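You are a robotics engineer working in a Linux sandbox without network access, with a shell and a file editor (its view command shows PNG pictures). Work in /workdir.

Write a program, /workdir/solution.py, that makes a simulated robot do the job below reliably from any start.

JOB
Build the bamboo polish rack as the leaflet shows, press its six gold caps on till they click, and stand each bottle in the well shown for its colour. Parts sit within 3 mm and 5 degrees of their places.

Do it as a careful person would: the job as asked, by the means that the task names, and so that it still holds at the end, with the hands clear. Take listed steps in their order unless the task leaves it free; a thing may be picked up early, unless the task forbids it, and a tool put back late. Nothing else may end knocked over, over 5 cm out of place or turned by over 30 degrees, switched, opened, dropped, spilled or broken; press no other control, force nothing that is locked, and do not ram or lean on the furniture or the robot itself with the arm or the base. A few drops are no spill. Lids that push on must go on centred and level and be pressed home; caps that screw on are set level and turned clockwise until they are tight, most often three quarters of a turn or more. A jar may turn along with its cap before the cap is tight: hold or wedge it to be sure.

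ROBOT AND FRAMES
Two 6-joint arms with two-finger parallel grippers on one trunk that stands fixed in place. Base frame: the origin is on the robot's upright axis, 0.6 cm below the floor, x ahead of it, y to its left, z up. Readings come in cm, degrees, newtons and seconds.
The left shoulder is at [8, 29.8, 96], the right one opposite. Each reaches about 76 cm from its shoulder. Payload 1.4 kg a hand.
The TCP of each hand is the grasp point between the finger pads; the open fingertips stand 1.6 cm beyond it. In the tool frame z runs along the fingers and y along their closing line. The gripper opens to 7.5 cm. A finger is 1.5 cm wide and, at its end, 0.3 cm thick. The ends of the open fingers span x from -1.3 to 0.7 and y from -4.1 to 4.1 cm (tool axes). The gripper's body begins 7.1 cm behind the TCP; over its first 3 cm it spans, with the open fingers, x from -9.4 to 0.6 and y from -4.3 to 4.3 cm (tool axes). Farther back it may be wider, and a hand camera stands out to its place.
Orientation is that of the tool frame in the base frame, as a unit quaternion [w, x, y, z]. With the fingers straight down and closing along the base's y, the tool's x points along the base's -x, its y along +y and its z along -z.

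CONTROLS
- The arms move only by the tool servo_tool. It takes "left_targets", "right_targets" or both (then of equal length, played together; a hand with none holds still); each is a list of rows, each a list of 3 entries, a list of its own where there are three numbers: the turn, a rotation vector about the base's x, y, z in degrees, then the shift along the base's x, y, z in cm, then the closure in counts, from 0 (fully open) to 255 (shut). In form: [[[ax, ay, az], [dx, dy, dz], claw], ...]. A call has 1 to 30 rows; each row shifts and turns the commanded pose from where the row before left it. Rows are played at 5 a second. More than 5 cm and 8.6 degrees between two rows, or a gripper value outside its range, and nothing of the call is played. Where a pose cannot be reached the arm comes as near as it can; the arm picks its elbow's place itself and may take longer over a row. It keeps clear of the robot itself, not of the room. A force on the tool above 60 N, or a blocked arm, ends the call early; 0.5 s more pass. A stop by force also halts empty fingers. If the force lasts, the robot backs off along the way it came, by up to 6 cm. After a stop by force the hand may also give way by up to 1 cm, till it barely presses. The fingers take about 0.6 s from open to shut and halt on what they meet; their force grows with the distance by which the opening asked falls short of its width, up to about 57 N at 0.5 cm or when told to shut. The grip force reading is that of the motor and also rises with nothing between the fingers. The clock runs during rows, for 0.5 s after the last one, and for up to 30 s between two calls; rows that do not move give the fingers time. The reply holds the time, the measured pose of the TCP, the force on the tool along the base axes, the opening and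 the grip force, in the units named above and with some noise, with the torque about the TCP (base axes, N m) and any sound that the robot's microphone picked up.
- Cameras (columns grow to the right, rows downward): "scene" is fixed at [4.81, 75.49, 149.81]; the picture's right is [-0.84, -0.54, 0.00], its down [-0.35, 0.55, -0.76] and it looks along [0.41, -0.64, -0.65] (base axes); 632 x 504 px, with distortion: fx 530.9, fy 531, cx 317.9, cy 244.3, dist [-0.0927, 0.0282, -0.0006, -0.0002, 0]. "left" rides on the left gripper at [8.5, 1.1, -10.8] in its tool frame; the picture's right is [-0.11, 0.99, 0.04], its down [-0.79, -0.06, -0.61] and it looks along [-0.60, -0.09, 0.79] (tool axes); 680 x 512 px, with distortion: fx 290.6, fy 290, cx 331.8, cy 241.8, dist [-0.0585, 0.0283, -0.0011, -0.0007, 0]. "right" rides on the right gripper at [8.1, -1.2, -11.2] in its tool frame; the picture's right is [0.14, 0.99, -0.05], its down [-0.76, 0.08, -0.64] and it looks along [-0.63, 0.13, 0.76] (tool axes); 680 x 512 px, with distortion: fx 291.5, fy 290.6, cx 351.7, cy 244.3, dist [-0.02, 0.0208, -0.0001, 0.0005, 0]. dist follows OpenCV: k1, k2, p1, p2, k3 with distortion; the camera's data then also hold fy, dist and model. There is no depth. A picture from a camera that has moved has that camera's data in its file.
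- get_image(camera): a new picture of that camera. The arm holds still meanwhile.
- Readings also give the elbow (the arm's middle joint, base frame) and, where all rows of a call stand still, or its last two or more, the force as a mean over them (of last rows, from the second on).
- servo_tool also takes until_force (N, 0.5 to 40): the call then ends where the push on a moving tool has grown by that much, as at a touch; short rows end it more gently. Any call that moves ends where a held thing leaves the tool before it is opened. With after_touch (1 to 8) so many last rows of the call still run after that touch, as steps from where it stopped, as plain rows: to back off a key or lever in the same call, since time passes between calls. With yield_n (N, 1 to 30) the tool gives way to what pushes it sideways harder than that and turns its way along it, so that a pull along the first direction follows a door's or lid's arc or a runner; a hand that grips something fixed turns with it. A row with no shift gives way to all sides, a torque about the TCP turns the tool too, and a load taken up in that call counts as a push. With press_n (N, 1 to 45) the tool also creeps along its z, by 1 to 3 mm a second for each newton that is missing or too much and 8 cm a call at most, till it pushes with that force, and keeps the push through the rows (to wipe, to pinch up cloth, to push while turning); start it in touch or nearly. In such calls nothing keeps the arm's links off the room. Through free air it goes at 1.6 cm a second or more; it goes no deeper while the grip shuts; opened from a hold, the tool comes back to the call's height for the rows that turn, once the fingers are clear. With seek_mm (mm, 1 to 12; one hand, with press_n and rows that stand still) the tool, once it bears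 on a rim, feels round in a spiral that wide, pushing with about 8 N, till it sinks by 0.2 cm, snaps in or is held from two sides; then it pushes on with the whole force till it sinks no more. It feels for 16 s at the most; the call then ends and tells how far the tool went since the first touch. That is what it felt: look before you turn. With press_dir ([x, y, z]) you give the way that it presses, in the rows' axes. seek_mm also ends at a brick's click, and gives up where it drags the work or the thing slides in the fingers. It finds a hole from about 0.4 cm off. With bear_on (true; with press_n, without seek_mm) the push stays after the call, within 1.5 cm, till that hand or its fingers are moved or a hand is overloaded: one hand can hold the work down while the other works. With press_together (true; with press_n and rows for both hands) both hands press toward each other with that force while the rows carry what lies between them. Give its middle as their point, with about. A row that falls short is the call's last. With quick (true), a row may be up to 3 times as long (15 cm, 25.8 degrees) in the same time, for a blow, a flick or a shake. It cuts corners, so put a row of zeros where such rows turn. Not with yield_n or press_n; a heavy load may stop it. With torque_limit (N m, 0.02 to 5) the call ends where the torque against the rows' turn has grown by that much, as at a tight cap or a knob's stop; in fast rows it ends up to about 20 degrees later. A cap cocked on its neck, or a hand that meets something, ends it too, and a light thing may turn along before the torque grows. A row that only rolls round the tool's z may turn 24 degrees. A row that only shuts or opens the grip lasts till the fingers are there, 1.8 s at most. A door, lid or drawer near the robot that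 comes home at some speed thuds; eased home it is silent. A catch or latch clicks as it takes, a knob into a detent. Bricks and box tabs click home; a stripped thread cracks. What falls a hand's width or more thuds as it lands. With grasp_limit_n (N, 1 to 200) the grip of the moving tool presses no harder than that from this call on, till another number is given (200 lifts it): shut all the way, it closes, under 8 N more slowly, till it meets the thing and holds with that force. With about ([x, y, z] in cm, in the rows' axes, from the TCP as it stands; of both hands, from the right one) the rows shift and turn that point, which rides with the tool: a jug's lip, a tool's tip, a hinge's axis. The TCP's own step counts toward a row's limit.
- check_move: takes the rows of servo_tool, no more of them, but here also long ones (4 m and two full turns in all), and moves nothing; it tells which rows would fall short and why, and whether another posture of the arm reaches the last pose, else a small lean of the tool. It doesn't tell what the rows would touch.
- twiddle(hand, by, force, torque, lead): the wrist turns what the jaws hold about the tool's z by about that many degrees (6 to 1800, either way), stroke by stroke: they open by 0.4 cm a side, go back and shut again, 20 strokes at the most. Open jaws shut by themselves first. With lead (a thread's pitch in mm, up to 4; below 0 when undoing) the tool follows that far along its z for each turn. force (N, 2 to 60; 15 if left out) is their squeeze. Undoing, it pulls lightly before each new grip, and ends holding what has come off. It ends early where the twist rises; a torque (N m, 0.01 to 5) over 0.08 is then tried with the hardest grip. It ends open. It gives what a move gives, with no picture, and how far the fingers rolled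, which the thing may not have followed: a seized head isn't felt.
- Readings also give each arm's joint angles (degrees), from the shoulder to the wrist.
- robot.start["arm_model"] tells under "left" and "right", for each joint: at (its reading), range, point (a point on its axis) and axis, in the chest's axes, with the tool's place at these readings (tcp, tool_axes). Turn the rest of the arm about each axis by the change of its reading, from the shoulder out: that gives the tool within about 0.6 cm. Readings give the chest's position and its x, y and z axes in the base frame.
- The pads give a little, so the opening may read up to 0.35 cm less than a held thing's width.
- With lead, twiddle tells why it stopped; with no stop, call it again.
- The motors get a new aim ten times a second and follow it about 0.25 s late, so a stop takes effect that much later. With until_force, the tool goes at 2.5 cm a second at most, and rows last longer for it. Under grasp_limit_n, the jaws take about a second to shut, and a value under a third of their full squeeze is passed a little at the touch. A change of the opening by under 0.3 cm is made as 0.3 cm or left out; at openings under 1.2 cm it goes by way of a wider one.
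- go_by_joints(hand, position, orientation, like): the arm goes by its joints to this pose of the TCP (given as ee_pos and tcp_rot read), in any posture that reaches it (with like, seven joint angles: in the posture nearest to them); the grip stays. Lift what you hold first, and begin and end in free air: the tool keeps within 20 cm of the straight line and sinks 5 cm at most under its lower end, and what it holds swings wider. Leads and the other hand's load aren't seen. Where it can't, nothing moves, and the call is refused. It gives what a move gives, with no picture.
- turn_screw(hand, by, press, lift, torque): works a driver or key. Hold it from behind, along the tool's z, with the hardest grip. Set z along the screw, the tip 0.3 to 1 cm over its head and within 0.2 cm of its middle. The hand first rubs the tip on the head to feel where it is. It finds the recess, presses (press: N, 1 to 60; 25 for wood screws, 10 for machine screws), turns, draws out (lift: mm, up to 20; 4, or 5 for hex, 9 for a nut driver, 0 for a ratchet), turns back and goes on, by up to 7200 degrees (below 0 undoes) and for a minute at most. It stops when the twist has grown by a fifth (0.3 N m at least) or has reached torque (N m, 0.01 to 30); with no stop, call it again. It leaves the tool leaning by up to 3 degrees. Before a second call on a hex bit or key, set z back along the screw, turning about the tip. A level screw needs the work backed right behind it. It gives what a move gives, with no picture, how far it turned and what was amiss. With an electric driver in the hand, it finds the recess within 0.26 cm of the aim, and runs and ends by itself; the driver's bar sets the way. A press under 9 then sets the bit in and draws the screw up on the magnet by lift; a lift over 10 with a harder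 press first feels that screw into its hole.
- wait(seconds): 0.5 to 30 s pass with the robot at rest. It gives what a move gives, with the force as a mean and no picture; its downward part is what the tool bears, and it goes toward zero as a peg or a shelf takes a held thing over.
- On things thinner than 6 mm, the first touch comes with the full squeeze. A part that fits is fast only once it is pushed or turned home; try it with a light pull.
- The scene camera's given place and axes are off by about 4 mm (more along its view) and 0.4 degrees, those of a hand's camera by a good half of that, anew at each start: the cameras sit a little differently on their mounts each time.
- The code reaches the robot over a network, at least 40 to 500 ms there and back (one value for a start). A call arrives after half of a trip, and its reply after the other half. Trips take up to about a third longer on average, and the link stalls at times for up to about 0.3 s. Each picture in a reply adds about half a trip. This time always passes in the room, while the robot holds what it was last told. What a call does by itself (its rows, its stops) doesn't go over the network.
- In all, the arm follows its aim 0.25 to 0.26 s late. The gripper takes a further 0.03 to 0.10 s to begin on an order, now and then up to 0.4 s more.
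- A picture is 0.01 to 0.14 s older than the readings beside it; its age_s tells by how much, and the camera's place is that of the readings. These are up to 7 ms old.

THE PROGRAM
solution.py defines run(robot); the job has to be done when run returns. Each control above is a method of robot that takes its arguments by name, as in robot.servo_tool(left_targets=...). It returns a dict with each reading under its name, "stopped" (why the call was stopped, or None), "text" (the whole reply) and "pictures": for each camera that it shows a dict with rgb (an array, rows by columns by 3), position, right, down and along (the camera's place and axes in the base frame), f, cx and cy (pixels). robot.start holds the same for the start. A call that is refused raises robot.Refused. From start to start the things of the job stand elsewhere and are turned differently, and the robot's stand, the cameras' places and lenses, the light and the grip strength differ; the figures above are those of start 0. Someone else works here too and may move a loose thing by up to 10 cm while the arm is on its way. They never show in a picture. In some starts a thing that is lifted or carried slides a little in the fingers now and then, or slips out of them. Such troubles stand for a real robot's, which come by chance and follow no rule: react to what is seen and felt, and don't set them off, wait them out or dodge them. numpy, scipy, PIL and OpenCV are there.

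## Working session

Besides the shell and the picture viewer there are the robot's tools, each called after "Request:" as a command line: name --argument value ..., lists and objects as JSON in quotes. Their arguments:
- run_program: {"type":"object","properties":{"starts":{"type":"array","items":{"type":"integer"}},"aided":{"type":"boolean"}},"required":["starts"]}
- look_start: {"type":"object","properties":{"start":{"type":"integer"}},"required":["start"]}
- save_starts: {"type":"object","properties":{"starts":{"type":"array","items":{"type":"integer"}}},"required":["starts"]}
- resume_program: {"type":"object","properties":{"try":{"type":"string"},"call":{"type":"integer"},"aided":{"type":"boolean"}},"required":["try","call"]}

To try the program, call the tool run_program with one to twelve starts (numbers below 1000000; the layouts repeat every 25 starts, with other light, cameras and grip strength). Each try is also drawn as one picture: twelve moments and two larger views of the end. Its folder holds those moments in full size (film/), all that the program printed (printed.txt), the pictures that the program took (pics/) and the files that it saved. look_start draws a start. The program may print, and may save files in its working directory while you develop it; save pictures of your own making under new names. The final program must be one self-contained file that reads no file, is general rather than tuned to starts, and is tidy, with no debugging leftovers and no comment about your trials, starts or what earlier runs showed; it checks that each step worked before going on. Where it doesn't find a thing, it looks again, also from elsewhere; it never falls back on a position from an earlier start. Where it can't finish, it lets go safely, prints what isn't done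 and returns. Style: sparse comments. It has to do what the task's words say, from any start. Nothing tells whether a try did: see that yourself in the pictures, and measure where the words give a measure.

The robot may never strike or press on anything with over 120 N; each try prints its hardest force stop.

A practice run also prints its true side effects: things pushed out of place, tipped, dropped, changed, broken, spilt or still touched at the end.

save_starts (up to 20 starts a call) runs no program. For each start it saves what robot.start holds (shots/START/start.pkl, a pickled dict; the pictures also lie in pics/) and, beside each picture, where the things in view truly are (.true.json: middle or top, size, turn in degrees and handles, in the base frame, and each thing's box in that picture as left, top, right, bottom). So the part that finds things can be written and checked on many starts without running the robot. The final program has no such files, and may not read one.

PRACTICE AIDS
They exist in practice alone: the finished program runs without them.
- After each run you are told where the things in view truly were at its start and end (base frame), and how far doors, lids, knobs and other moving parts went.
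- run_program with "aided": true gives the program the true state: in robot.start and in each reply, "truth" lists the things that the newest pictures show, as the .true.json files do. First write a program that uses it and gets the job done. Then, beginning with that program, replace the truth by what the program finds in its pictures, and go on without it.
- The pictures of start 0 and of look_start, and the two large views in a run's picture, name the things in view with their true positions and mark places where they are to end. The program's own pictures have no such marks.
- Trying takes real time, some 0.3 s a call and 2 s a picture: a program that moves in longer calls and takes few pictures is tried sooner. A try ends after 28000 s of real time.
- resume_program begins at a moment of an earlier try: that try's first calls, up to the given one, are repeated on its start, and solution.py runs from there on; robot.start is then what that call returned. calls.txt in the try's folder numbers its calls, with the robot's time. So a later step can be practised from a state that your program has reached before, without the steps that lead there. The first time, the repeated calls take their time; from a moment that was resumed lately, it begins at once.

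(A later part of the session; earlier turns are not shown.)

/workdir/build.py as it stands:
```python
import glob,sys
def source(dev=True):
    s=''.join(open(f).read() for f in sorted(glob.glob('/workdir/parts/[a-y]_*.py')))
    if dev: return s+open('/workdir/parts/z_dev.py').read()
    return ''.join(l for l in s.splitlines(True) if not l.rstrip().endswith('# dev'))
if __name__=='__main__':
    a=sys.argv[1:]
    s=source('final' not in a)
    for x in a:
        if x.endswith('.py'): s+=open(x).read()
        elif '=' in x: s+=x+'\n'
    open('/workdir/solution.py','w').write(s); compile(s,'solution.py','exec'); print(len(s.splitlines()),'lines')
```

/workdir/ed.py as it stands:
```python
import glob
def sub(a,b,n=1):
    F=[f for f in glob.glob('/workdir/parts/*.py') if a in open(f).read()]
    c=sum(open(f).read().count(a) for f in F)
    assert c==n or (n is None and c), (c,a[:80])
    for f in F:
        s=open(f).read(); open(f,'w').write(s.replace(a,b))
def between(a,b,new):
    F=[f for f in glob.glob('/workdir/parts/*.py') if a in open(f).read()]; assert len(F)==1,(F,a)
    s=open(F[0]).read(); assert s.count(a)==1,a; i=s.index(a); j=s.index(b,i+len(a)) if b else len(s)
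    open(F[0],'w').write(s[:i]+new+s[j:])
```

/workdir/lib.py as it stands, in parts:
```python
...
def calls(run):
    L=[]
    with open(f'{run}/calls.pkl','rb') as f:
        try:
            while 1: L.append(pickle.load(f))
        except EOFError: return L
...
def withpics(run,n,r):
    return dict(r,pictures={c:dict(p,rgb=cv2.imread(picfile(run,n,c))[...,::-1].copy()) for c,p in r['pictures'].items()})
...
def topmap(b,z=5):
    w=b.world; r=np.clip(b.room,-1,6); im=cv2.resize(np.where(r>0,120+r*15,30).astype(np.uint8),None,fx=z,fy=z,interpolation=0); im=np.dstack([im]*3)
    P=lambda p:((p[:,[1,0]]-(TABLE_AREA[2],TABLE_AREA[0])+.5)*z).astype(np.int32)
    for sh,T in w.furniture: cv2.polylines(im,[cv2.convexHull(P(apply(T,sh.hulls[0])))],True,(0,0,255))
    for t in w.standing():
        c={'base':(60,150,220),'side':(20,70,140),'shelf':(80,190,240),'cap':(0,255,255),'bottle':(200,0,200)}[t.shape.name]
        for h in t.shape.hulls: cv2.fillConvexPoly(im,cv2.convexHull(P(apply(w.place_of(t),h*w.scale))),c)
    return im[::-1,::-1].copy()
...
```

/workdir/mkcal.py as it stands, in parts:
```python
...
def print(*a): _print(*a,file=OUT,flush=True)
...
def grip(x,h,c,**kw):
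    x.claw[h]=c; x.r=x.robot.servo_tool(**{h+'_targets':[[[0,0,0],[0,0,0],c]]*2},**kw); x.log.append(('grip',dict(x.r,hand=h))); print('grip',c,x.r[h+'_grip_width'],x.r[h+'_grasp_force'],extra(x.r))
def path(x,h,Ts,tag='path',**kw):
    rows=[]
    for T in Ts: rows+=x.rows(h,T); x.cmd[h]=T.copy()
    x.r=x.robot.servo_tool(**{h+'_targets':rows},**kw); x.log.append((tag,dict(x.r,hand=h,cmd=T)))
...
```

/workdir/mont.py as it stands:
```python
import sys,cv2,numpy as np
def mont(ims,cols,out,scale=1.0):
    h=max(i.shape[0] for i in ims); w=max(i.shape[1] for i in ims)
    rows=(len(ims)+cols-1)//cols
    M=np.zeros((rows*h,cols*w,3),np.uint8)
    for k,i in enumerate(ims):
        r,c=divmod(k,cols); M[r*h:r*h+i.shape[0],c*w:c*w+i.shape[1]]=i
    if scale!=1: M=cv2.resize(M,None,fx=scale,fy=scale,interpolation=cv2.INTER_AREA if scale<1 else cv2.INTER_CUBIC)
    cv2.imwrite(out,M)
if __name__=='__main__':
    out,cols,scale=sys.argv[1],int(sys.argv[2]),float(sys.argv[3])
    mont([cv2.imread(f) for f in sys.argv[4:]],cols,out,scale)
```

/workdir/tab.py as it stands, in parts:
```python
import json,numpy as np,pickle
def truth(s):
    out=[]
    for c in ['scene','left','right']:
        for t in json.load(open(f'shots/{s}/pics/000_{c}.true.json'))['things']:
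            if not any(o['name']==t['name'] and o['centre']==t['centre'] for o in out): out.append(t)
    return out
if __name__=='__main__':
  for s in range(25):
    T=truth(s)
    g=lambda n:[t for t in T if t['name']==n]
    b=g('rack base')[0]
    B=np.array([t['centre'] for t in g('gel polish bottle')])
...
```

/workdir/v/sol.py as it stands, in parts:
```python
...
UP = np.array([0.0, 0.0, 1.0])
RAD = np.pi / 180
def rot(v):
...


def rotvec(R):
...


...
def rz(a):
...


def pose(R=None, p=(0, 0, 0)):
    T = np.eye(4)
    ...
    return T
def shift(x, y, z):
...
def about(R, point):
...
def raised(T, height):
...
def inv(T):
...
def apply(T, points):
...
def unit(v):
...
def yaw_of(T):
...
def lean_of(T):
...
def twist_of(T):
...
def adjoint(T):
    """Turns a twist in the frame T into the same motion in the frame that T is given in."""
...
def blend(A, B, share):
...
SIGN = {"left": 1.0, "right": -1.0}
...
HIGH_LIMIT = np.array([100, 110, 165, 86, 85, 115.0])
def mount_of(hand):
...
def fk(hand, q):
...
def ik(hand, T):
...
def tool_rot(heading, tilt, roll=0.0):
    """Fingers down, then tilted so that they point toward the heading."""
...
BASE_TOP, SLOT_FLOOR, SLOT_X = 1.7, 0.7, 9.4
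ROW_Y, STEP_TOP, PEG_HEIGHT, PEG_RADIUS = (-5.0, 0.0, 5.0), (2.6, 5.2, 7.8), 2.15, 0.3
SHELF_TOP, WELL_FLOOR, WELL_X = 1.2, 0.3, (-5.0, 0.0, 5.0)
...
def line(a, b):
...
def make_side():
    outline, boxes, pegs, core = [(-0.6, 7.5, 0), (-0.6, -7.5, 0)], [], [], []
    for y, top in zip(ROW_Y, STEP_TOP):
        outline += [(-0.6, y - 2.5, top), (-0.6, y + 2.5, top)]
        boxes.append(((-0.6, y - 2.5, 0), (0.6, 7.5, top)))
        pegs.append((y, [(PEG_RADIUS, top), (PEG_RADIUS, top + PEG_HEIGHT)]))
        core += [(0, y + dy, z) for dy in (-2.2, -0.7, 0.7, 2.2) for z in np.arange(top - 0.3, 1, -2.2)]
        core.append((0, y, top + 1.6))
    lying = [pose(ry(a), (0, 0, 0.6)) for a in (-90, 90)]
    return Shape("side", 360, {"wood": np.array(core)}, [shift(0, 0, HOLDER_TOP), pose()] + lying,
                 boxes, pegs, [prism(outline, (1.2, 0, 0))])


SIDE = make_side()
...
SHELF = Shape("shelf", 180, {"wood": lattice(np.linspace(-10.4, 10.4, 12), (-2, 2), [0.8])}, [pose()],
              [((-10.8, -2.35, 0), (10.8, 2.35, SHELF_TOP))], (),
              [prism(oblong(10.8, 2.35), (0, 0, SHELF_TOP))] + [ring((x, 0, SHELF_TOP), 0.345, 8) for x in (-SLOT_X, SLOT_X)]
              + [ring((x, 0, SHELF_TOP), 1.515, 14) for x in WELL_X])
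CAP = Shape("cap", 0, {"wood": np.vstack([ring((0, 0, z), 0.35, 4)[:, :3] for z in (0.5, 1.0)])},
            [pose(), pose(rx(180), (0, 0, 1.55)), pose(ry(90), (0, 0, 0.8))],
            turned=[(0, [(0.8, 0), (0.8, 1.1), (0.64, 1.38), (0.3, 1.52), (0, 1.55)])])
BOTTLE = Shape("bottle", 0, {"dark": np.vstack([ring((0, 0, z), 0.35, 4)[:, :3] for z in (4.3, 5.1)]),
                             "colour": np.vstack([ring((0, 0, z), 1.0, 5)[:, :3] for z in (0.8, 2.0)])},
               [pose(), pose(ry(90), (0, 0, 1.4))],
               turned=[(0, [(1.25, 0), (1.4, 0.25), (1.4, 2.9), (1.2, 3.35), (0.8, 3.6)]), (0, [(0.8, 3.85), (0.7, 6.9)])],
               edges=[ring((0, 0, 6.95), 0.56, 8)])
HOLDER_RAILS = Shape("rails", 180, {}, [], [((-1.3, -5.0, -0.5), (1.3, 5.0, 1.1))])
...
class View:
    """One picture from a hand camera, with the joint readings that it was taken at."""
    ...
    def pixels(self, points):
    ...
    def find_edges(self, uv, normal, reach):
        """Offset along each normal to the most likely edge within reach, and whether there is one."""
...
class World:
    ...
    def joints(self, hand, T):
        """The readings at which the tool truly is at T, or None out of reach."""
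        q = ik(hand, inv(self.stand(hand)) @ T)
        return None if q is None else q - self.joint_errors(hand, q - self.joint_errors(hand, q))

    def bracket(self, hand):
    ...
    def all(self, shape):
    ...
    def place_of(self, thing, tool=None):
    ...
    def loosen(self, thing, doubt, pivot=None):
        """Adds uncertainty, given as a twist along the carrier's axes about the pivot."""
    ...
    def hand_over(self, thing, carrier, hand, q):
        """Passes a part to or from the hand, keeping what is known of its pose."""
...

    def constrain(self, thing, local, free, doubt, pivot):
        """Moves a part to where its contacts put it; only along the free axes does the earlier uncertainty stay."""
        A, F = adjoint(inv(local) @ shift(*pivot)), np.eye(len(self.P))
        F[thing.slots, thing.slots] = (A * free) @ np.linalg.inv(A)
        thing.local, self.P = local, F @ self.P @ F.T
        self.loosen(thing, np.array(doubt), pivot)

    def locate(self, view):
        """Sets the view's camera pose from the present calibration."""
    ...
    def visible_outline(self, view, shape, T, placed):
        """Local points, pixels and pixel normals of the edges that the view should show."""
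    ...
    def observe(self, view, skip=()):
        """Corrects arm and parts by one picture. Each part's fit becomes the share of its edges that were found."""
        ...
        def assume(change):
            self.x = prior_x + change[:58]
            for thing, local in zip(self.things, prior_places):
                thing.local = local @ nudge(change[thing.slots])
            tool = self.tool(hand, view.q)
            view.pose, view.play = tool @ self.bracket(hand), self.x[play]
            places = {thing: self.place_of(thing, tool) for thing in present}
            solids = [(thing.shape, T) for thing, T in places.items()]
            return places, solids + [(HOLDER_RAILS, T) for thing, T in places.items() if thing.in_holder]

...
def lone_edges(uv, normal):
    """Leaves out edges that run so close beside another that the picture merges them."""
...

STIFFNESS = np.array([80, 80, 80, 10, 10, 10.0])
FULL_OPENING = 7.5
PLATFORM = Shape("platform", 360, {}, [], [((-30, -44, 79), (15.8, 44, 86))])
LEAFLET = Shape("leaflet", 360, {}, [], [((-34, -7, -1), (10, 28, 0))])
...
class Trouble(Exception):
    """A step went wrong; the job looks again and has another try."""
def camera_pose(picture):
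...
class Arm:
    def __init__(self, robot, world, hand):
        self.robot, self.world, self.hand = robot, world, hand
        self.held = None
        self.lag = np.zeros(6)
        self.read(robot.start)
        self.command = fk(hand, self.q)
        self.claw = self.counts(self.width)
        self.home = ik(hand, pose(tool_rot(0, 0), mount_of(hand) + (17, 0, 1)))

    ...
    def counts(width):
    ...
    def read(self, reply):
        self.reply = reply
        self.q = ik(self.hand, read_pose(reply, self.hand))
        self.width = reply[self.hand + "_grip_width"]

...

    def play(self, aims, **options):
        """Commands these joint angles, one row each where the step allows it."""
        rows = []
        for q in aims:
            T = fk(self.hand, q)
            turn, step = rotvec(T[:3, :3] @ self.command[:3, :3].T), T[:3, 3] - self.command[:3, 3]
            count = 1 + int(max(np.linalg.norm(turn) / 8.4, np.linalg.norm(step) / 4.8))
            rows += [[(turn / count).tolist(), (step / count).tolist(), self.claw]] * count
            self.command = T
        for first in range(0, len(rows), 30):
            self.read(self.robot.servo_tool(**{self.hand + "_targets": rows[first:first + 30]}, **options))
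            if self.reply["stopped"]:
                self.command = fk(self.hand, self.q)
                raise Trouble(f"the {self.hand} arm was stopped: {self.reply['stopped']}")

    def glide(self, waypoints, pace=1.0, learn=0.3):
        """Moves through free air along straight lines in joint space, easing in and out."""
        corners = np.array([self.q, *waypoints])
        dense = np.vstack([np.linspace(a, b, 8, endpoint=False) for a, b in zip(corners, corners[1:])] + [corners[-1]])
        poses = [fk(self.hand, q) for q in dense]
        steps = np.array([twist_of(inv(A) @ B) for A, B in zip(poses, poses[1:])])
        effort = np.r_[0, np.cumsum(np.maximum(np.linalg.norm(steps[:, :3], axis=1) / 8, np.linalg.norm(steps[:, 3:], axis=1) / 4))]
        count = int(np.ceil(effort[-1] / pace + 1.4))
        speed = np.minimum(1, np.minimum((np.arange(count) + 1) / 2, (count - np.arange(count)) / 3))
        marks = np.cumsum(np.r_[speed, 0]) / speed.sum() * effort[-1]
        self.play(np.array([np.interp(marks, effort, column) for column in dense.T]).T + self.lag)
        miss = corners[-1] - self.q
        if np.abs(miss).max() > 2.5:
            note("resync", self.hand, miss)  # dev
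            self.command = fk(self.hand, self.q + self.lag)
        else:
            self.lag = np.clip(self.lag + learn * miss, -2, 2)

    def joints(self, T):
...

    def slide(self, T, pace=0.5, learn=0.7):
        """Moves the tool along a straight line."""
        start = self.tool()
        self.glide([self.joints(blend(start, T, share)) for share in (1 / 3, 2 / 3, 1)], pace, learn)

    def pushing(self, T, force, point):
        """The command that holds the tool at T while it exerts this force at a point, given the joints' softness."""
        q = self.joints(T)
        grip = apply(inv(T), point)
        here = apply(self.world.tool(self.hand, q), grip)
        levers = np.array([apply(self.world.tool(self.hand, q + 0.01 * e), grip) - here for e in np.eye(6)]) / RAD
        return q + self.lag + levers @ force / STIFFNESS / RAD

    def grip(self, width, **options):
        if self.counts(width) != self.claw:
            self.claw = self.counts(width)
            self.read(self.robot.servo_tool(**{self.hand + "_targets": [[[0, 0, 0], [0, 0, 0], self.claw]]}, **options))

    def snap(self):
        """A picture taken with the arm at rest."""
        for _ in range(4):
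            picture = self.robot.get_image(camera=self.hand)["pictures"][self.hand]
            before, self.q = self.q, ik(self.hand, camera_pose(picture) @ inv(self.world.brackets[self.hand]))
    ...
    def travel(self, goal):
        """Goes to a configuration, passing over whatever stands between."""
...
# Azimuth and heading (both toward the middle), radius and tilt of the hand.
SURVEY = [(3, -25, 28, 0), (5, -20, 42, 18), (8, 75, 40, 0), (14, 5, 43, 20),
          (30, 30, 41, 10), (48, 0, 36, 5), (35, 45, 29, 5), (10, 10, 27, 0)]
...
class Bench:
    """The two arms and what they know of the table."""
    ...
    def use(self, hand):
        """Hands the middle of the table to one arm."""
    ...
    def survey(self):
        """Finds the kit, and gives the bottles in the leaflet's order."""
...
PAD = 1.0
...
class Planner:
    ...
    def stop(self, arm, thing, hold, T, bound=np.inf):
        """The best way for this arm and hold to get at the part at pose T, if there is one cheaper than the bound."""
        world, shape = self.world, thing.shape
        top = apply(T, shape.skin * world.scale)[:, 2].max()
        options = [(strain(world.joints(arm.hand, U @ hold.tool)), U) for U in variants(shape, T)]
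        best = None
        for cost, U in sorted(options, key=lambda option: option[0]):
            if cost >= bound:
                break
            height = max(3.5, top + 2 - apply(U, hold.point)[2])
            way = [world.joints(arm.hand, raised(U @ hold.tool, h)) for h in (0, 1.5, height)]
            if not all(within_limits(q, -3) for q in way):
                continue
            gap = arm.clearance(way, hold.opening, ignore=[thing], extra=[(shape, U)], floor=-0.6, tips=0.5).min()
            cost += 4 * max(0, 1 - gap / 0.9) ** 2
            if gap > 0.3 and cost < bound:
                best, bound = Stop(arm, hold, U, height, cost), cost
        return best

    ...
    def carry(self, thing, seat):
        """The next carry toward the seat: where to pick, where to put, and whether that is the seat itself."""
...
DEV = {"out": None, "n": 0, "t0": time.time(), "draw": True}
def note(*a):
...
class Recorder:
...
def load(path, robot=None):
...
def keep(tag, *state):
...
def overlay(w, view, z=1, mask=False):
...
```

```bash
cd /workdir && python3 - <<'E'
from ed import *
sub("STIFFNESS = np.array([80, 80, 80, 10, 10, 10.0])\n","STIFFNESS = np.array([80, 80, 80, 10, 10, 10.0])\nFRICTION = np.array([0.12, 0.24, 0.18, 0.13, 0.11, 0.15])\n")
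sub("""        self.lag = np.zeros(6)
        self.read(robot.start)
        self.command = fk(hand, self.q)
""","""        self.lag, self.trend = np.zeros(6), np.zeros(6)
        self.read(robot.start)
        self.aim, self.command = self.q, fk(hand, self.q)
""")
between("    def play(self, aims","    def glide(",'''    def play(self, path, pushes=itertools.repeat(0)):
        """Follows these joint readings, one row each where the step allows it, making up for sag and friction."""
        rows = []
        for q, push in zip(path, pushes):
            self.trend, self.aim = np.clip(self.trend + (q - self.aim) / 0.15, -1, 1), q
            T = fk(self.hand, q + self.lag + FRICTION * self.trend + push)
            turn, step = rotvec(T[:3, :3] @ self.command[:3, :3].T), T[:3, 3] - self.command[:3, 3]
            count = 1 + int(max(np.linalg.norm(turn) / 8.4, np.linalg.norm(step) / 4.8))
            rows += [[(turn / count).tolist(), (step / count).tolist(), self.claw]] * count
            self.command = T
        for first in range(0, len(rows), 30):
            self.read(self.robot.servo_tool(**{self.hand + "_targets": rows[first:first + 30]}))
            if self.reply["stopped"]:
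                self.aim, self.command = self.q, fk(self.hand, self.q)
                raise Trouble(f"the {self.hand} arm was stopped: {self.reply['stopped']}")

''')
sub("for column in dense.T]).T + self.lag)","for column in dense.T]).T)")
between("    def slide(self","    def grip(",'''    def slide(self, T, pace=0.5, learn=0.7):
        """Moves the tool along a straight line."""
        start = self.tool()
        self.glide([self.joints(blend(start, T, share)) for share in (1 / 3, 2 / 3, 1)], pace, learn)

    def trim(self, tolerance):
        """Takes out what is left of the last move's error."""
        for _ in range(3):
            miss = (fk(self.hand, self.aim) - fk(self.hand, self.q))[:3, 3]
            note("  trim", miss)  # dev
            if np.linalg.norm(miss * (1, 1, 0.7)) < tolerance:
                break
            self.play([self.aim] * 2)
            self.lag = np.clip(self.lag + 0.8 * (self.aim - self.q), -2, 2)

    def push_for(self, q, force, point):
        """How far the soft joints must be overdriven at q to exert a force at a point of the tool frame."""
        here = apply(self.world.tool(self.hand, q), point)
        levers = np.array([apply(self.world.tool(self.hand, q + 0.01 * e), point) - here for e in np.eye(6)]) / RAD
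        return levers @ force / STIFFNESS / RAD

''')
sub("""        self.reply = reply
""","""        self.reply = reply
        self.clicks += "click" in reply["text"].lower()
""")
sub("        self.held = None\n","        self.held, self.clicks = None, 0\n")
E
cat > parts/i_fit.py <<'E'


# ---------------------------------------------------------------- fitting parts by feel

class Fitting:
    """Guides the held part about its seat: a turn about the pivot, an offset and a force, all in the seat's axes."""

    def __init__(self, arm, seat, T, pivot, turn, offset):
        self.arm, self.seat, self.seated, self.pivot = arm, seat, inv(seat) @ T, np.array(pivot, float)
        self.state = {"turn": turn, "offset": offset, "force": (0, 0, 0), "at": pivot}
        self.path, self.pushes = [], []

    def target(self, turn, offset):
        return self.seat @ shift(*offset) @ about(rot(turn), self.pivot) @ self.seated @ inv(self.arm.held.local)

    def tool(self):
        return self.target(self.state["turn"], self.state["offset"])

    def then(self, rows, **changes):
        before = np.array(list(self.state.values()), float)
        self.state.update(changes)
        for turn, offset, force, at in np.linspace(before, np.array(list(self.state.values())), rows + 1)[1:]:
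            self.path.append(self.arm.joints(self.target(turn, offset)))
            point = apply(self.arm.held.local @ inv(self.seated), at)
            self.pushes.append(self.arm.push_for(self.path[-1], self.seat[:3, :3] @ force, point))
        return self

    def go(self):
        """Plays the stages so far and gives the part's pose against the seat."""
        path, pushes, self.path, self.pushes = self.path, self.pushes, [], []
        self.arm.play(path, pushes)
        off = inv(self.seat) @ self.arm.tool() @ self.arm.held.local @ inv(self.seated)
        note("  at", rotvec(off[:3, :3]), apply(off, self.pivot) - self.pivot, "F", self.arm.reply[self.arm.hand + "_force"], "asked", *self.state.values())  # dev
        return off


def side_entry(s):
    return np.array([0, 7.5 * s, 0]), (-6, 7, 0), (-0.25, -0.55, BASE_TOP - SLOT_FLOOR)


def fit_side(fitting, s):
    """The back corner finds the slot's wall, sinks, finds the slot's end, and the rest follows it in."""
    depth = (BASE_TOP - SLOT_FLOOR) * s
    fitting.then(3, offset=(-0.25, -0.55, depth)).then(2, force=(0, 0, -1.5))
    fitting.then(4, offset=(0.05, -0.55, depth - 0.3), force=(1.5, 0, -1.5))
    off = fitting.then(5, turn=(-6, 0, 0), offset=(0, -0.5, 0.2), force=(0, 0, -0.5)).go()
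    if apply(off, fitting.pivot)[2] > depth - 0.35:
        return False
    fitting.then(4, offset=(0, -0.05, 0.15), force=(0, 1.8, 0))
    fitting.then(8, turn=(0, 0, 0), offset=(0, 0, 0), force=(0, 1.8, -1.5), at=(0, 2, 0))
    off = fitting.then(3, force=(0, 0, -6), at=(0, 0, 0)).then(3, force=(0, 0, -1)).go()
    return apply(off, [fitting.pivot, -fitting.pivot])[:, 2].max() < 0.4


def shelf_entry(s):
    return np.zeros(3), (11, 0, 0), (0, -0.25, PEG_HEIGHT * s)


def fit_shelf(fitting, s):
    """Laid askew on the two pegs, the shelf is drawn back till their tips catch in its holes."""
    tip, holes = PEG_HEIGHT * s, [(-SLOT_X * s, 0, 0), (SLOT_X * s, 0, 0)]
    fitting.then(3, offset=(0, -0.25, tip)).then(2, force=(0, 0, -1.5))
    fitting.then(5, offset=(0, 0.1, tip - 0.2), force=(0, 1.6, -1.5))
    off = fitting.then(6, turn=(0, 0, 0), offset=(0, 0, tip - 0.8), force=(0, 0.3, -1.5)).go()
    if apply(off, holes)[:, 2].max() > tip - 0.35:
        return False
    off = fitting.then(5, offset=(0, 0, 0), force=(0, 0, -1)).then(3, force=(0, 0, -6)).then(3, force=(0, 0, -1)).go()
    return apply(off, holes)[:, 2].max() < 0.4


def cap_entry(s):
    return np.zeros(3), (16, 0, 0), (0, -0.15, (PEG_HEIGHT - SHELF_TOP) * s)


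def fit_cap(fitting, s):
    tip = (PEG_HEIGHT - SHELF_TOP) * s
    fitting.then(3, offset=(0, -0.15, tip)).then(2, force=(0, 0, -1.5))
    fitting.then(4, offset=(0, 0.1, tip - 0.2), force=(0, 1.5, -1.5))
    fitting.then(6, turn=(0, 0, 0), offset=(0, 0, tip - 0.6), force=(0, 0.3, -1.5)).go()
    off = fitting.then(3, offset=(0, 0, 0.2), force=(0, 0, -6)).then(3, force=(0, 0, -1)).go()
    return off[2, 3] < tip - 0.25


def bottle_entry(s):
    return np.zeros(3), (0, 0, 0), (0, 0, (SHELF_TOP - WELL_FLOOR) * s)


def fit_bottle(fitting, s):
    rim = (SHELF_TOP - WELL_FLOOR) * s
    off = fitting.then(3, offset=(0, 0, rim)).then(4, offset=(0, 0, 0)).then(2, force=(0, 0, -1.5)).go()
    return off[2, 3] < rim - 0.4


FITS = {SIDE: (side_entry, fit_side), SHELF: (shelf_entry, fit_shelf), CAP: (cap_entry, fit_cap), BOTTLE: (bottle_entry, fit_bottle)}
E
cat > parts/j_job.py <<'E'


# ---------------------------------------------------------------- the job

def between_pads(shape, local, point):
    """A part's pose in the tool once the closing fingers have centred and aligned it."""
    across = local[1, :3]
    across = unit(across * (1, 1, 0)) if not shape.period else np.round(across * (np.abs(across) == np.abs(across).max()) / np.abs(across).max())
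    grip = apply(local, point)
    return shift(0, -grip[1], 0) @ about(rot(np.cross(local[:3, :3] @ across, (0, 1, 0)) / RAD), grip) @ local


class Job:
    def __init__(self, robot):
        self.bench = Bench(robot)
        self.world, self.planner = self.bench.world, Planner(self.bench)
        self.built = {}

    def peg(self, end, row, height):
        """A point on a peg's axis, at a height above its step."""
        return apply(self.world.place_of(self.built[SIDE, end]), np.array([0, ROW_Y[row], STEP_TOP[row] + height]) * self.world.scale)

    def seat(self, place):
        """The pose that a part has to take, going by the parts that are already there."""
        shape, *index = place
        base, s = self.bench.base.local, self.world.scale
        if shape is SIDE:
            return base @ shift(index[0] * SLOT_X * s, 0, SLOT_FLOOR * s)
        if shape is SHELF:
            a, b = (self.peg(end, index[0], PEG_HEIGHT) for end in (-1, 1))
            return pose(rz(np.arctan2(*(b - a)[1::-1]) / RAD), (a + b) / 2 - UP * PEG_HEIGHT * s)
        if shape is CAP:
            return pose(base[:3, :3], self.peg(index[1], index[0], PEG_HEIGHT) - UP * (PEG_HEIGHT - SHELF_TOP) * s)
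        return self.world.place_of(self.built[SHELF, index[0]]) @ shift(WELL_X[index[1]] * s, 0, WELL_FLOOR * s)

    def look(self, arm):
        return arm.look()

    def pick(self, thing, stop):
        arm, hold, world = self.bench.use(stop.arm.hand), stop.hold, self.world
        turn = inv(world.place_of(thing)) @ stop.T
        arm.claw, arm.width = arm.counts(hold.opening), max(arm.width, hold.opening)
        arm.travel(arm.joints(raised(stop.T @ hold.tool, stop.height)))
        self.look(arm)
        if thing.fit is not None and thing.fit < 0.3:
            raise Trouble(f"the {thing.shape.name} isn't where it was")
        arm.slide(world.place_of(thing) @ turn @ hold.tool)
        arm.trim(0.12)
        arm.grip(0)
        note("  grip", arm.width, hold.width, arm.reply[arm.hand + "_grasp_force"])  # dev
        if abs(arm.width - hold.width) > 0.4:
            raise Trouble(f"the {thing.shape.name} wasn't gripped")
        world.hand_over(thing, arm.hand, arm.hand, arm.q)
        world.constrain(thing, between_pads(thing.shape, thing.local, apply(turn, hold.point)), (0, 1, 0, 1, 0, 1),
                        (0.4, 1.0, 0.4, 0.05, 0.04, 0.05), PAD * UP)
        arm.held = thing
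        arm.slide(raised(arm.tool(), 3.5))
        self.look(arm)

    def release(self, arm, carrier, hold, height):
        thing = arm.held
        self.world.hand_over(thing, carrier, arm.hand, arm.q)
        self.world.loosen(thing, np.array([1, 1, 0.5, 0.06, 0.06, 0.08]))
        arm.held = None
        arm.grip(hold.opening)
        arm.slide(raised(arm.tool(), height), learn=0.3)

    def put_down(self, thing, stop):
        arm = stop.arm
        fitting = Fitting(arm, shift(*stop.T[:3, 3]), stop.T, np.zeros(3), (0, 0, 0), (0, 0, 3))
        arm.travel(arm.joints(fitting.tool()))
        self.look(arm)
        fitting.then(3, offset=(0, 0, 0.5)).then(3, offset=(0, 0, 0)).then(1, force=(0, 0, -1)).go()
        self.release(arm, None, stop.hold, stop.height)
        self.look(arm)

    def insert(self, thing, place, stop):
        arm, s = stop.arm, self.world.scale
        entry, fit = FITS[thing.shape]
        pivot, turn, offset = entry(s)
        way = pose(rz(round(yaw_of(inv(self.seat(place)) @ stop.T) / 15) * 15))

        def poised(height):
            seat = self.seat(place)
            return Fitting(arm, seat, seat @ way, pivot, turn, offset + UP * height)

        arm.travel(arm.joints(poised(3.5).tool()))
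        for _ in range(3):
            self.look(arm)
            arm.slide(poised(0.9).tool())
            self.look(arm)
            fitting = poised(0.6)
            arm.slide(fitting.tool())
            arm.trim(0.1)
            keep("fit", self, place, stop, fitting)  # dev
            if fit(fitting, s):
                break
            arm.slide(raised(arm.tool(), 1.5), learn=0)
            arm.slide(poised(2).tool())
        else:
            raise Trouble(f"the {thing.shape.name} wouldn't go in")
        thing.local = thing.local @ inv(way)
        self.world.reframe(thing, inv(way))
        self.release(arm, self.bench.base, stop.hold, stop.height)
        self.look(arm)
        note("  seated", twist_of(inv(self.seat(place)) @ self.world.place_of(thing)), thing.fit)  # dev
        self.built[place] = thing

    def install(self, thing, place):
        while place not in self.built:
            pick, put, final = self.planner.carry(thing, self.seat(place))
            note("CARRY", thing.shape.name, place[1:], pick.arm.hand, "tilt", round(180 - lean_of(pick.hold.tool)), pick.hold.point, pick.cost, put.cost, final)  # dev
            turn = inv(self.world.place_of(thing)) @ pick.T
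            thing.local = thing.local @ turn
            self.world.reframe(thing, turn)
            self.pick(thing, pick)
            if final:
                self.insert(thing, place, put)
            else:
                self.put_down(thing, put)

    def loose(self, shape):
        return [thing for thing in self.world.all(shape) if thing not in self.built.values()]

    def places(self):
        yield from ((SIDE, end) for end in (1, -1))
        yield from ((SHELF, row) for row in range(3))
        yield from ((CAP, row, end) for row in (2, 1, 0) for end in (-1, 1))
        yield from ((BOTTLE, row, column) for row in (2, 1, 0) for column in (2, 1, 0))

    def build(self):
        for place in self.places():
            if place in self.built:
                continue
            keep("step", self)  # dev
            if DEV.get("stop") == len(self.built): return  # dev
            if place[0] is BOTTLE:
                thing = self.bottles[3 * (2 - place[1]) + place[2]]
            else:
                thing = min(self.loose(place[0]), key=lambda thing: thing.local[0, 3])
            self.install(thing, place)
E
python3 - <<'E'
from ed import *
sub("""        thing.local = thing.local @ inv(way)
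""","")
sub("""            turn = inv(self.world.place_of(thing)) @ pick.T
            thing.local = thing.local @ turn
            self.world.reframe(thing, turn)
""","")
sub("        turn = inv(world.place_of(thing)) @ stop.T\n","        world.reframe(thing, inv(world.place_of(thing)) @ stop.T)\n")
sub("world.place_of(thing) @ turn @ hold.tool","world.place_of(thing) @ hold.tool")
sub("apply(turn, hold.point)","hold.point")
sub("    def constrain(self,",'''    def reframe(self, thing, turn):
        """Turns a symmetrical part's frame within it."""
        F = np.eye(len(self.P))
        F[thing.slots, thing.slots] = adjoint(inv(turn))
        thing.local, self.P = thing.local @ turn, F @ self.P @ F.T

    def constrain(self,''')
E
cat > x_job.py <<'E'
STATE = None; STOP = None
def run(robot):
    DEV['stop'] = STOP
    try:
        if STATE:
            robot = Recorder(robot, int(os.path.basename(STATE).split('_')[0])); job = load('/workdir/runs/' + STATE, robot)[0]
        else:
            robot = Recorder(robot); job = Job(robot); job.bottles = job.bench.survey()
        job.build()
    except Exception: note(traceback.format_exc()); print('FAIL')
    keep('end', job)
    note('time', time.time() - DEV['t0'], time.process_time())
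E
python3 build.py x_job.py STOP=6
```

```text
1776 lines
```

Request:
run_program --starts '[10]' --aided true

```text
start 10: the program ran to its end; ended at 159 s after 99 calls; force stops 0; side effects: rack side is still touched; picture: runs/015_start10/film.png
truly, at the start (base frame, cm): rack base middle [39.8, -3.5, 75.0], turned -100.0 degrees; stepped side middle [44.3, 24.0, 79.4], turned 169.0 degrees; stepped side middle [49.1, 23.1, 79.4], turned 169.0 degrees; bamboo shelf middle [24.2, -31.9, 74.8], turned -90.0 degrees; gel polish bottle middle [29.6, 34.2, 77.5], turned -10.0 degrees; gel polish bottle middle [21.5, 30.4, 77.5], turned 23.0 degrees; gel polish bottle middle [29.3, 39.3, 77.5], turned -132.0 degrees; bamboo shelf middle [31.3, -31.5, 74.8], turned -86.0 degrees; gel polish bottle middle [43.3, 38.1, 77.5], turned -38.0 degrees; gel polish bottle middle [36.5, 39.9, 77.5], turned -50.0 degrees; gel polish bottle middle [24.9, 11.6, 77.5], turned 15.0 degrees; bamboo shelf middle [39.1, -32.5, 74.8], turned -78.0 degrees; gel polish bottle middle [21.3, 19.5, 77.5], turned 19.0 degrees; gel polish bottle middle [24.0, 24.6, 77.5], turned 85.0 degrees; gel polish bottle middle [32.2, 15.4, 77.5], turned -63.0 degrees; locking cap middle [51.5, -21.4, 74.9], turned 32.0 degrees
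truly, at the end (base frame, cm): rack base middle [39.8, -3.5, 75.0], turned -100.0 degrees; stepped side middle [44.2, 24.1, 82.6], turned 169.0 degrees; stepped side middle [49.1, 23.1, 79.4], turned 169.0 degrees; bamboo shelf middle [24.2, -31.9, 74.8], turned -90.0 degrees; gel polish bottle middle [29.6, 34.2, 77.5], turned -10.0 degrees; gel polish bottle middle [21.5, 30.4, 77.5], turned 23.0 degrees; gel polish bottle middle [29.3, 39.3, 77.5], turned -132.0 degrees; bamboo shelf middle [31.3, -31.5, 74.8], turned -86.0 degrees; gel polish bottle middle [43.3, 38.1, 77.5], turned -38.0 degrees; gel polish bottle middle [36.5, 39.9, 77.5], turned -50.0 degrees; gel polish bottle middle [24.9, 11.6, 77.5], turned 15.0 degrees; bamboo shelf middle [39.1, -32.5, 74.8], turned -78.0 degrees; gel polish bottle middle [21.3, 19.5, 77.5], turned 19.0 degrees; gel polish bottle middle [24.0, 24.6, 77.5], turned 85.0 degrees; gel polish bottle middle [32.2, 15.4, 77.5], turned -63.0 degrees; locking cap middle [51.5, -21.4, 74.9], turned 32.0 degrees
FAIL
```

```bash
cd /workdir && grep -v found runs/015_start10/out.txt | cut -c1-200 | tail -40
```

```text
[23] resync right [-0.08 -0.01 -0.06  3.8  -0.06 -0.05]
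[25] resync right [ 1.13  2.66 -4.28  0.24  3.96  1.49]
[34] base [(np.float64(1.84), array([38.54, -4.01,  0.  ])), (np.float64(1.85), array([41.17, -0.57,  0.  ]))]
[57] resync right [ 0.29 -0.2   0.42  4.    0.39  0.33]
[59] resync right [ 1.26  2.89 -4.45 -0.14  4.53  1.34]
[70]   fit cap14:0.17 cap20:0.06
[72]   fit side4:0.38
[78]   fit bottle11:0.39
[87]   fit cap20:0.25
[93] CARRY side (1,) left tilt 30 [0.   2.19 3.52] 0.97 0.3 True
[96]   trim [ 0.02  0.03 -0.05]
[97]   grip 1.06 1.14 55.8
[99]   fit side4:0.75
[99] Traceback (most recent call last):
  File "solution.py", line 1772, in run
    job.build()
    ~~~~~~~~~^^
  File "solution.py", line 1691, in build
    self.install(thing, place)
    ~~~~~~~~~~~~^^^^^^^^^^^^^^
  File "solution.py", line 1668, in install
    self.insert(thing, place, put)
    ~~~~~~~~~~~^^^^^^^^^^^^^^^^^^^
  File "solution.py", line 1641, in insert
    arm.travel(arm.joints(poised(3.5).tool()))
               ~~~~~~~~~~^^^^^^^^^^^^^^^^^^^^
  File "solution.py", line 1018, in joints
    raise Trouble(f"a pose is out of the {self.hand} arm's reach")
<run_path>.Trouble: a pose is out of the left arm's reach

[99] time 133.16 15.97
```

```bash
cd /workdir && grep found runs/015_start10/out.txt | cut -c1-100 | grep -v bottle; python3 - <<'E'
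from lib import *
run='runs/015_start10'
j=load(glob.glob(run+'/state/*step.pkl')[0])[0]; w=j.world
for h in SIGN: print(w.x[w.ARM[h]][:22])
for t in w.all(CAP): print(t.local[:3,3])
C=calls(run); print(C[0][3]['arm_model']['right']); print(C[23][3]['right_joint angles'],C[25][3]['right_joint angles'])
for hand in SIGN:
  inward=-SIGN[hand]
  for azimuth, heading, radius, tilt in SURVEY: print(ik(hand, pose(tool_rot(inward * heading, tilt), mount_of(hand) + rz(inward * azimuth) @ (radius, 0, 3))))
  break
mont([topmap(j.bench),cv2.imread(run+'/ov/087.jpg'),cv2.imread(run+'/ov/095.jpg'),cv2.imread(run+'/ov/099.jpg')],2,'v/m.png')
E
```

```text
[34] found shelf [ 31.18 -31.48  -0.09] 94 1.37
[34] found shelf [ 39.02 -32.5   -0.06] 102 1.34
[34] found shelf [ 24.01 -31.86  -0.01] 90 1.34
[34] found side [44.31 24.36  0.61] 169 1.3
[34] found side [49.17 23.48  0.54] 169 1.26
[34] found cap [ 47.41 -24.13  -0.08] -1 1.19
[34] found cap [ 51.5  -21.38  -0.  ] 1 1.17
[34] found cap [ 54.8  -36.69   0.  ] 3 1.14
[34] found cap [ 53.14 -40.58   0.02] -6 1.13
[34] found cap [ 46.84 -47.35  -0.03] 0 1.1
[68] found cap [ 67.84 -34.14  -0.22] 2 1.06
[-0.35  0.38  0.06 -3.56 -2.41  0.13  0.27  0.25  4.39  7.1   0.13 -0.43 -0.   -1.38 -0.27  0.48  0.28 -0.1   0.02 -0.17  0.01 -0.18]
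[ 0.08  0.54 -1.22  6.63  1.22  0.12  0.46  0.2   6.59  6.28 -0.22 -0.92  0.    2.14  0.23 -1.18 -0.04  0.13 -0.    0.2   0.2   0.32]
[ 47.43 -24.06  -0.  ]
[ 51.51 -21.34  -0.  ]
[ 54.83 -36.75   0.  ]
[ 53.24 -40.67   0.  ]
[ 46.83 -47.23  -0.  ]
[ 67.75 -34.16  -0.  ]
{'at': [30.02, 13.75, 0.0, 87.4, 78.3, 90.2, 30.04], 'range': [[-148.0, 173.0], [-88.0, 118.0], [0.0, 0.0], [2.0, 175.0], [-88.0, 88.0], [2.0, 178.0], [-118.0, 118.0]], 'point': [[6.0, -30.0, -4.09], [7.73, -29.0, 0.0], [7.73, -29.0, 0.0], [13.16, -25.86, 25.64], [34.98, -13.25, 26.79], [38.46, -11.24, 19.43], [35.08, -13.21, 15.86]], 'axis': [[0.0, 0.0, 1.0], [-0.5003, 0.8659, 0.0], [0.0, 0.0, 0.0], [-0.5003, 0.8659, 0.0], [-0.5003, 0.8659, 0.0], [-0.8658, -0.5003, -0.0096], [0.01, 0.0018, -0.9999]], 'slides': [False, False, False, False, False, False, False], 'tcp': [30.81, -13.19, 2.72], 'tool_axes': [[-1.0, 0.0004, -0.01], [0.0004, 1.0, 0.0018], [0.01, 0.0018, -0.9999]]}
[13.6, 35.4, 0.0, 55.8, 82.1, 90.0, -61.4] [13.2, 24.3, 0.0, 72.9, 64.4, 89.2, 7.3]
[  0.72  10.39  90.9   78.7   -0.   -24.28]
[ -5.56  27.36  67.61  68.69  -7.66 -24.45]
[-13.57  35.45  55.62  88.93   0.    61.43]
[-14.33  27.05  68.48  64.71  -3.18  -8.78]
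[-30.    33.4   57.97  78.63   0.     0.  ]
[-44.69  23.55  73.03  79.87  -3.51 -44.59]
[-35.92   8.88  92.01  74.17   0.79   9.05]
[-10.     9.17  92.34  78.48   0.     0.  ]
```

View /workdir/v/m.png

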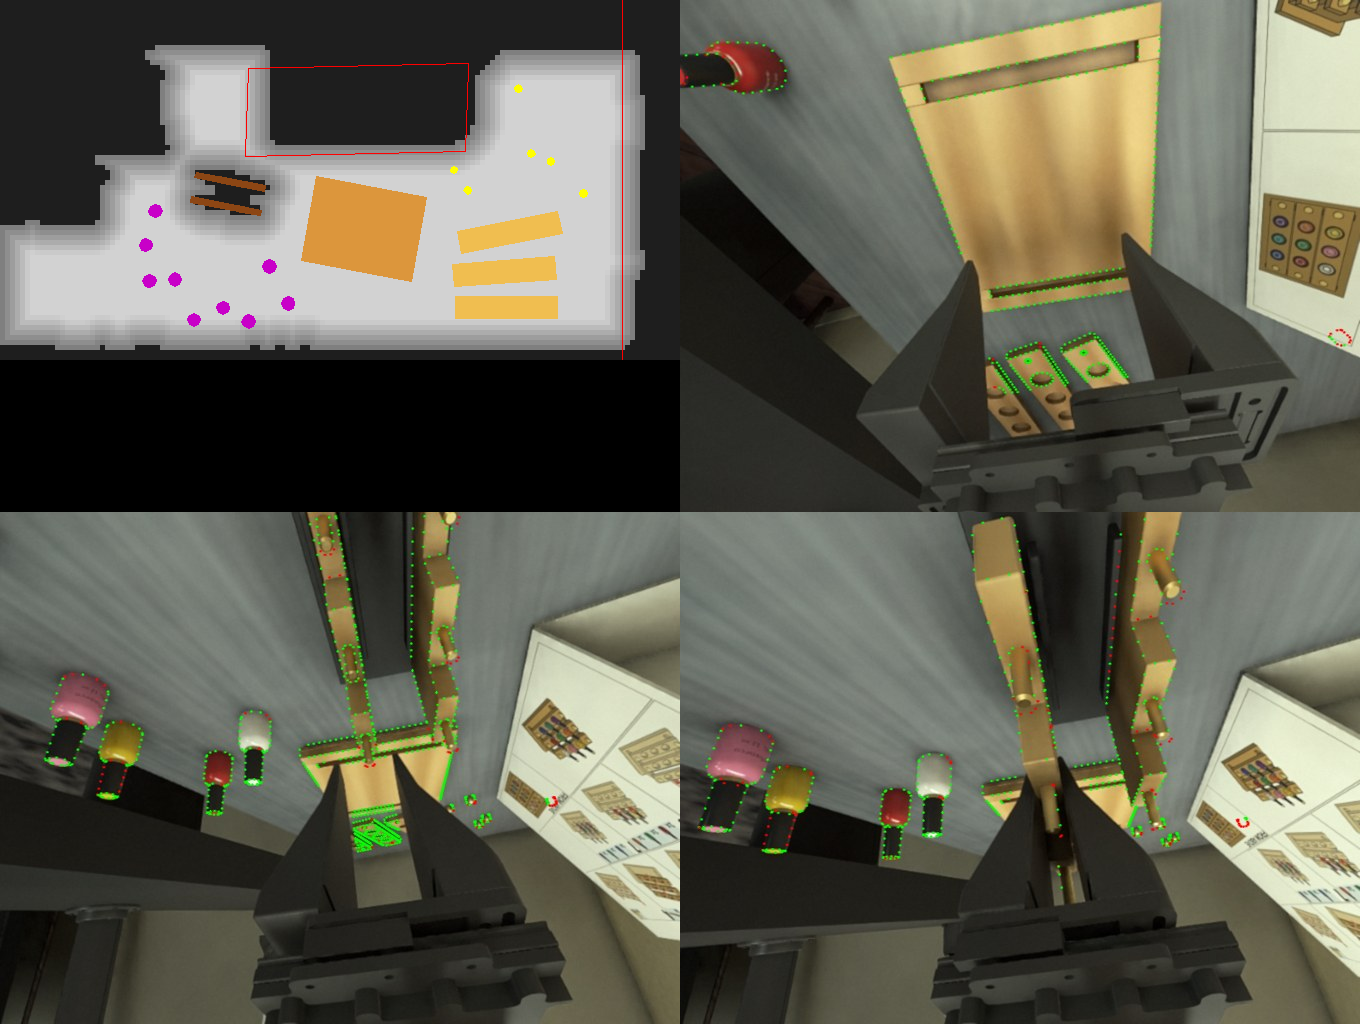

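```bash
cd /workdir && cat >> lib.py <<'E'
def viewof(run,n,w,width=None):
    C={c[0]:c for c in calls(run)}; r=withpics(run,n,C[n][3]); h,p=next(iter(r['pictures'].items()))
    k=n
    while C[k][1]=='get_image': k-=1
    v=View(h,p,ik(h,camera_pose(p)@inv(w.brackets[h])),C[k][3][h+'_grip_width']); w.locate(v); return v
def crop(im,c,z,r=(340,256)):
    im=cv2.copyMakeBorder(im,r[1],r[1],r[0],r[0],0); x,y=np.clip((np.array(c)*z).astype(int),0,(680*z,512*z)); return im[y:y+2*r[1],x:x+2*r[0]]
E
python3 - <<'E'
from lib import *
run='runs/015_start10'
j=load(glob.glob(run+'/state/*end.pkl')[0])[0]; w=j.world
v=viewof(run,99,w); w.observe(v); o=overlay(w,v,4)
I=[crop(o,(350,180),4),crop(o,(470,100),4),crop(o,(470,250),4)]
c=w.all(CAP)[-1].local[:3,3]; J=[]
for n in [k[0] for k in calls(run) if k[1]=='get_image' and 18<k[0]<35]:
    v=viewof(run,n,w); J.append(crop(cv2.resize(v.rgb[...,::-1],None,fx=2,fy=2),v.pixels(c),2,(85,128)))
I.append(np.vstack([np.hstack(J[:4]),np.hstack(J[4:8])]))
mont(I,2,'v/m.png')
E
```

```text
(no output)
```

View /workdir/v/m.png

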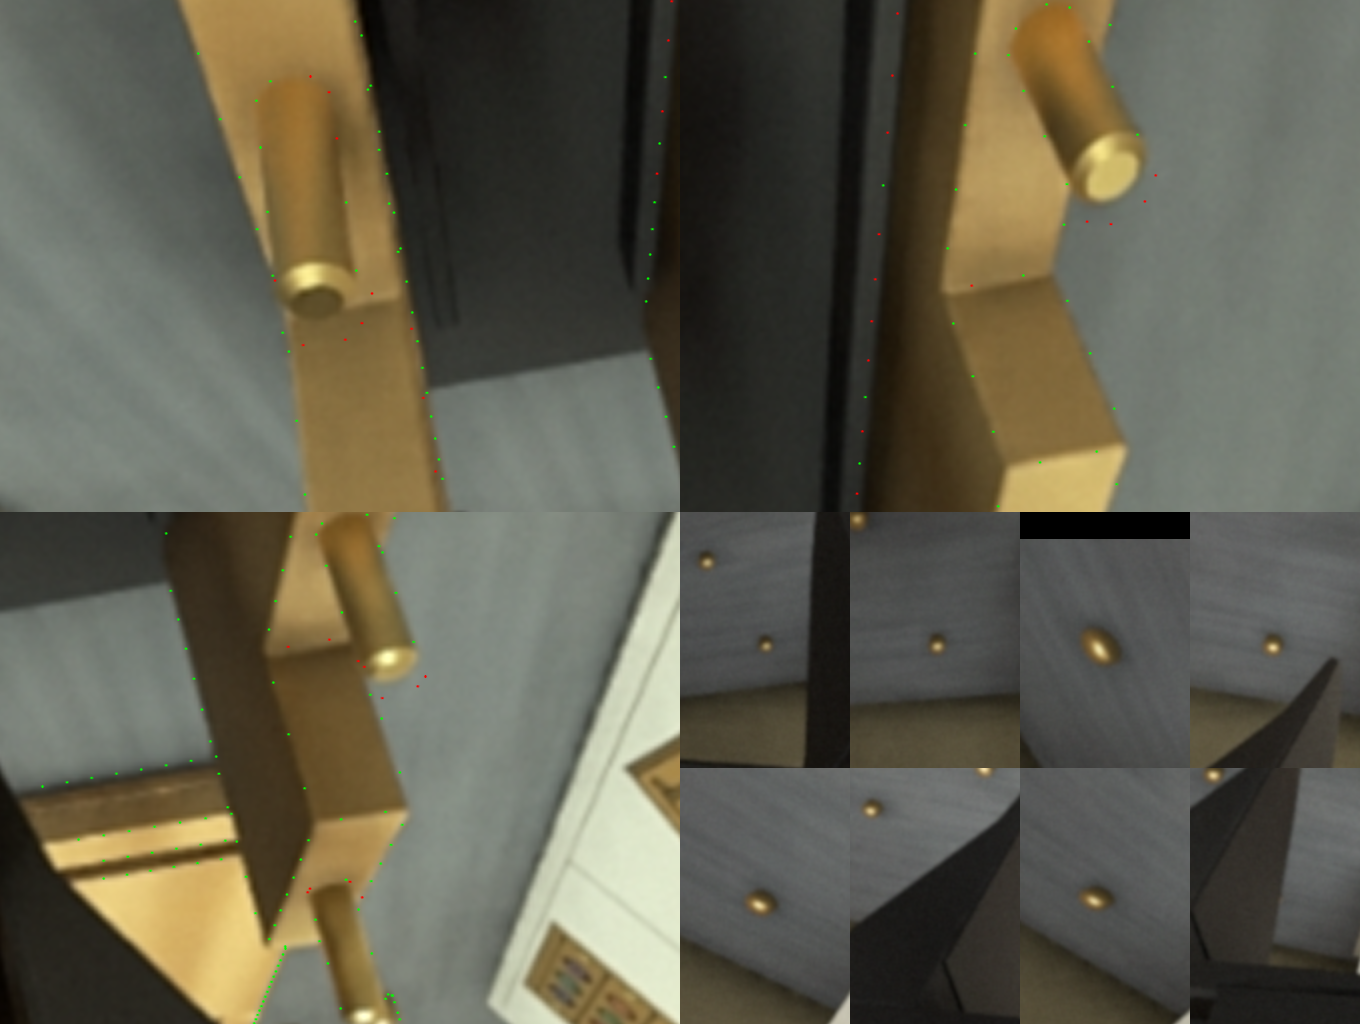

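```bash
cd /workdir && python3 - <<'E'
from ed import *
sub("pegs.append((y, [(PEG_RADIUS, top), (PEG_RADIUS, top + PEG_HEIGHT)]))","pegs.append((y, [(PEG_RADIUS, top), (PEG_RADIUS, top + PEG_HEIGHT - 0.1), (PEG_RADIUS - 0.1, top + PEG_HEIGHT)]))")
sub("""            return places, solids + [(HOLDER_RAILS, T) for thing, T in places.items() if thing.in_holder]""","""            return places, solids + self.furniture + [(HOLDER_RAILS, T) for thing, T in places.items() if thing.in_holder]""")
sub("if np.abs(miss).max() > 2.5:","if np.abs(miss[:3]).max() > 2.5:")
sub("            self.lag = np.clip(self.lag + learn * miss, -2, 2)\n","            self.lag = np.clip(self.lag + learn * miss * (np.abs(miss) < 1.5), -2, 2)\n")
sub("        return None if q is None else q - self.joint_errors","        return None if q is None or np.any(np.abs(q[3:]) > HIGH_LIMIT[3:] + 1) else q - self.joint_errors")
sub("(8, 75, 40, 0)","(8, 70, 40, 12)")
E
cat > t22.py <<'E'
from lib import *
import copy
run='runs/015_start10'
def resid(w,v,shape):
    tool=v.pose@inv(w.bracket(v.hand)); th=[t for t in w.things if t.carrier==v.hand or t.carrier not in SIGN]; pl=[(t.shape,w.place_of(t,tool)) for t in th]+[(HOLDER_RAILS,t.local) for t in th if t.in_holder]; r=[]
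    for t,(s,T) in zip(th,pl):
        if s is shape:
            p,uv,n=w.visible_outline(v,s,T,pl); k=lone_edges(uv,n); uv,n=uv[k],n[k]
            if len(uv): d,f=v.find_edges(uv,n,np.full(len(uv),2.5)); r+=list(np.where(f,np.minimum(d*d,2),2))
    return r
j0=load(glob.glob(run+'/state/*step.pkl')[0])[0]; V=[viewof(run,n,j0.world) for n in (2,4,6,8,10,14,16,95)]
def test(steps,peg):
    sol.STEP_TOP,sol.PEG_HEIGHT=steps,peg; SIDE.__dict__.update(sol.make_side().__dict__)
    w=load(glob.glob(run+'/state/*step.pkl')[0])[0].world
    for t in w.all(SIDE): w.loosen(t,np.array([.3,.3,.3,.1,.1,.15]))
    r=[]
    for v in V: w.observe(v)
    for v in V: w.observe(v); r+=resid(w,v,SIDE)
    print(steps,peg,round(np.mean(r),4),[round(t.local[2,3]/w.scale,2) for t in w.all(SIDE)])
for st in ((2.6,5.2,7.8),(2.7,5.3,7.9),(2.8,5.4,8.0),(3.0,5.6,8.2),(2.9,5.4,7.9),(2.6,5.3,8.0)): test(st,2.05)
for p in (1.9,1.95,2.0,2.1,2.15): test((2.7,5.3,7.9),p)
E
python3 t22.py; cat t14.py; python3 t14.py 015_start10 | grep -v bottle
```

```text
from lib import *
for s in sys.argv[1:]:
    b,V=load(sorted(glob.glob(f'runs/{s}/state/*_sweep.pkl'))[0]); b.learn_table_colour(V); w=b.world
    L=[]; sol.note=lambda *a:L.append(a)
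    b.find_base(V); print(s,b.find_kit(V),[(n,np.array([a[-1] for a in L if a[0]=='found' and a[1]==n])) for n in('side','bottle','cap')])
    B=np.array([t['centre'][:2] for t in truth(int(s.split('start')[1])%25) if 'bottle' in t['name']])
    print(np.array([np.linalg.norm(B-t.local[:2,3],axis=1).min() for t in w.all(BOTTLE)]))
    C=spots_in(TABLE_AREA,.4); [w.locate(v) for v in V]

[0.32 0.36 0.29 0.29 0.24 0.24 0.3 ]Traceback (most recent call last):
  File "/workdir/t22.py", line 11, in <module>
    j0=load(glob.glob(run+'/state/*step.pkl')[0])[0]; V=[viewof(run,n,j0.world) for n in (2,4,6,8,10,14,16,95)]
                                                         ~~~~~~^^^^^^^^^^^^^^^^
  File "/workdir/lib.py", line 56, in viewof
    C={c[0]:c for c in calls(run)}; r=withpics(run,n,C[n][3]); h,p=next(iter(r['pictures'].items()))
                                                                   ~~~~^^^^^^^^^^^^^^^^^^^^^^^^^^^^^
StopIteration
```

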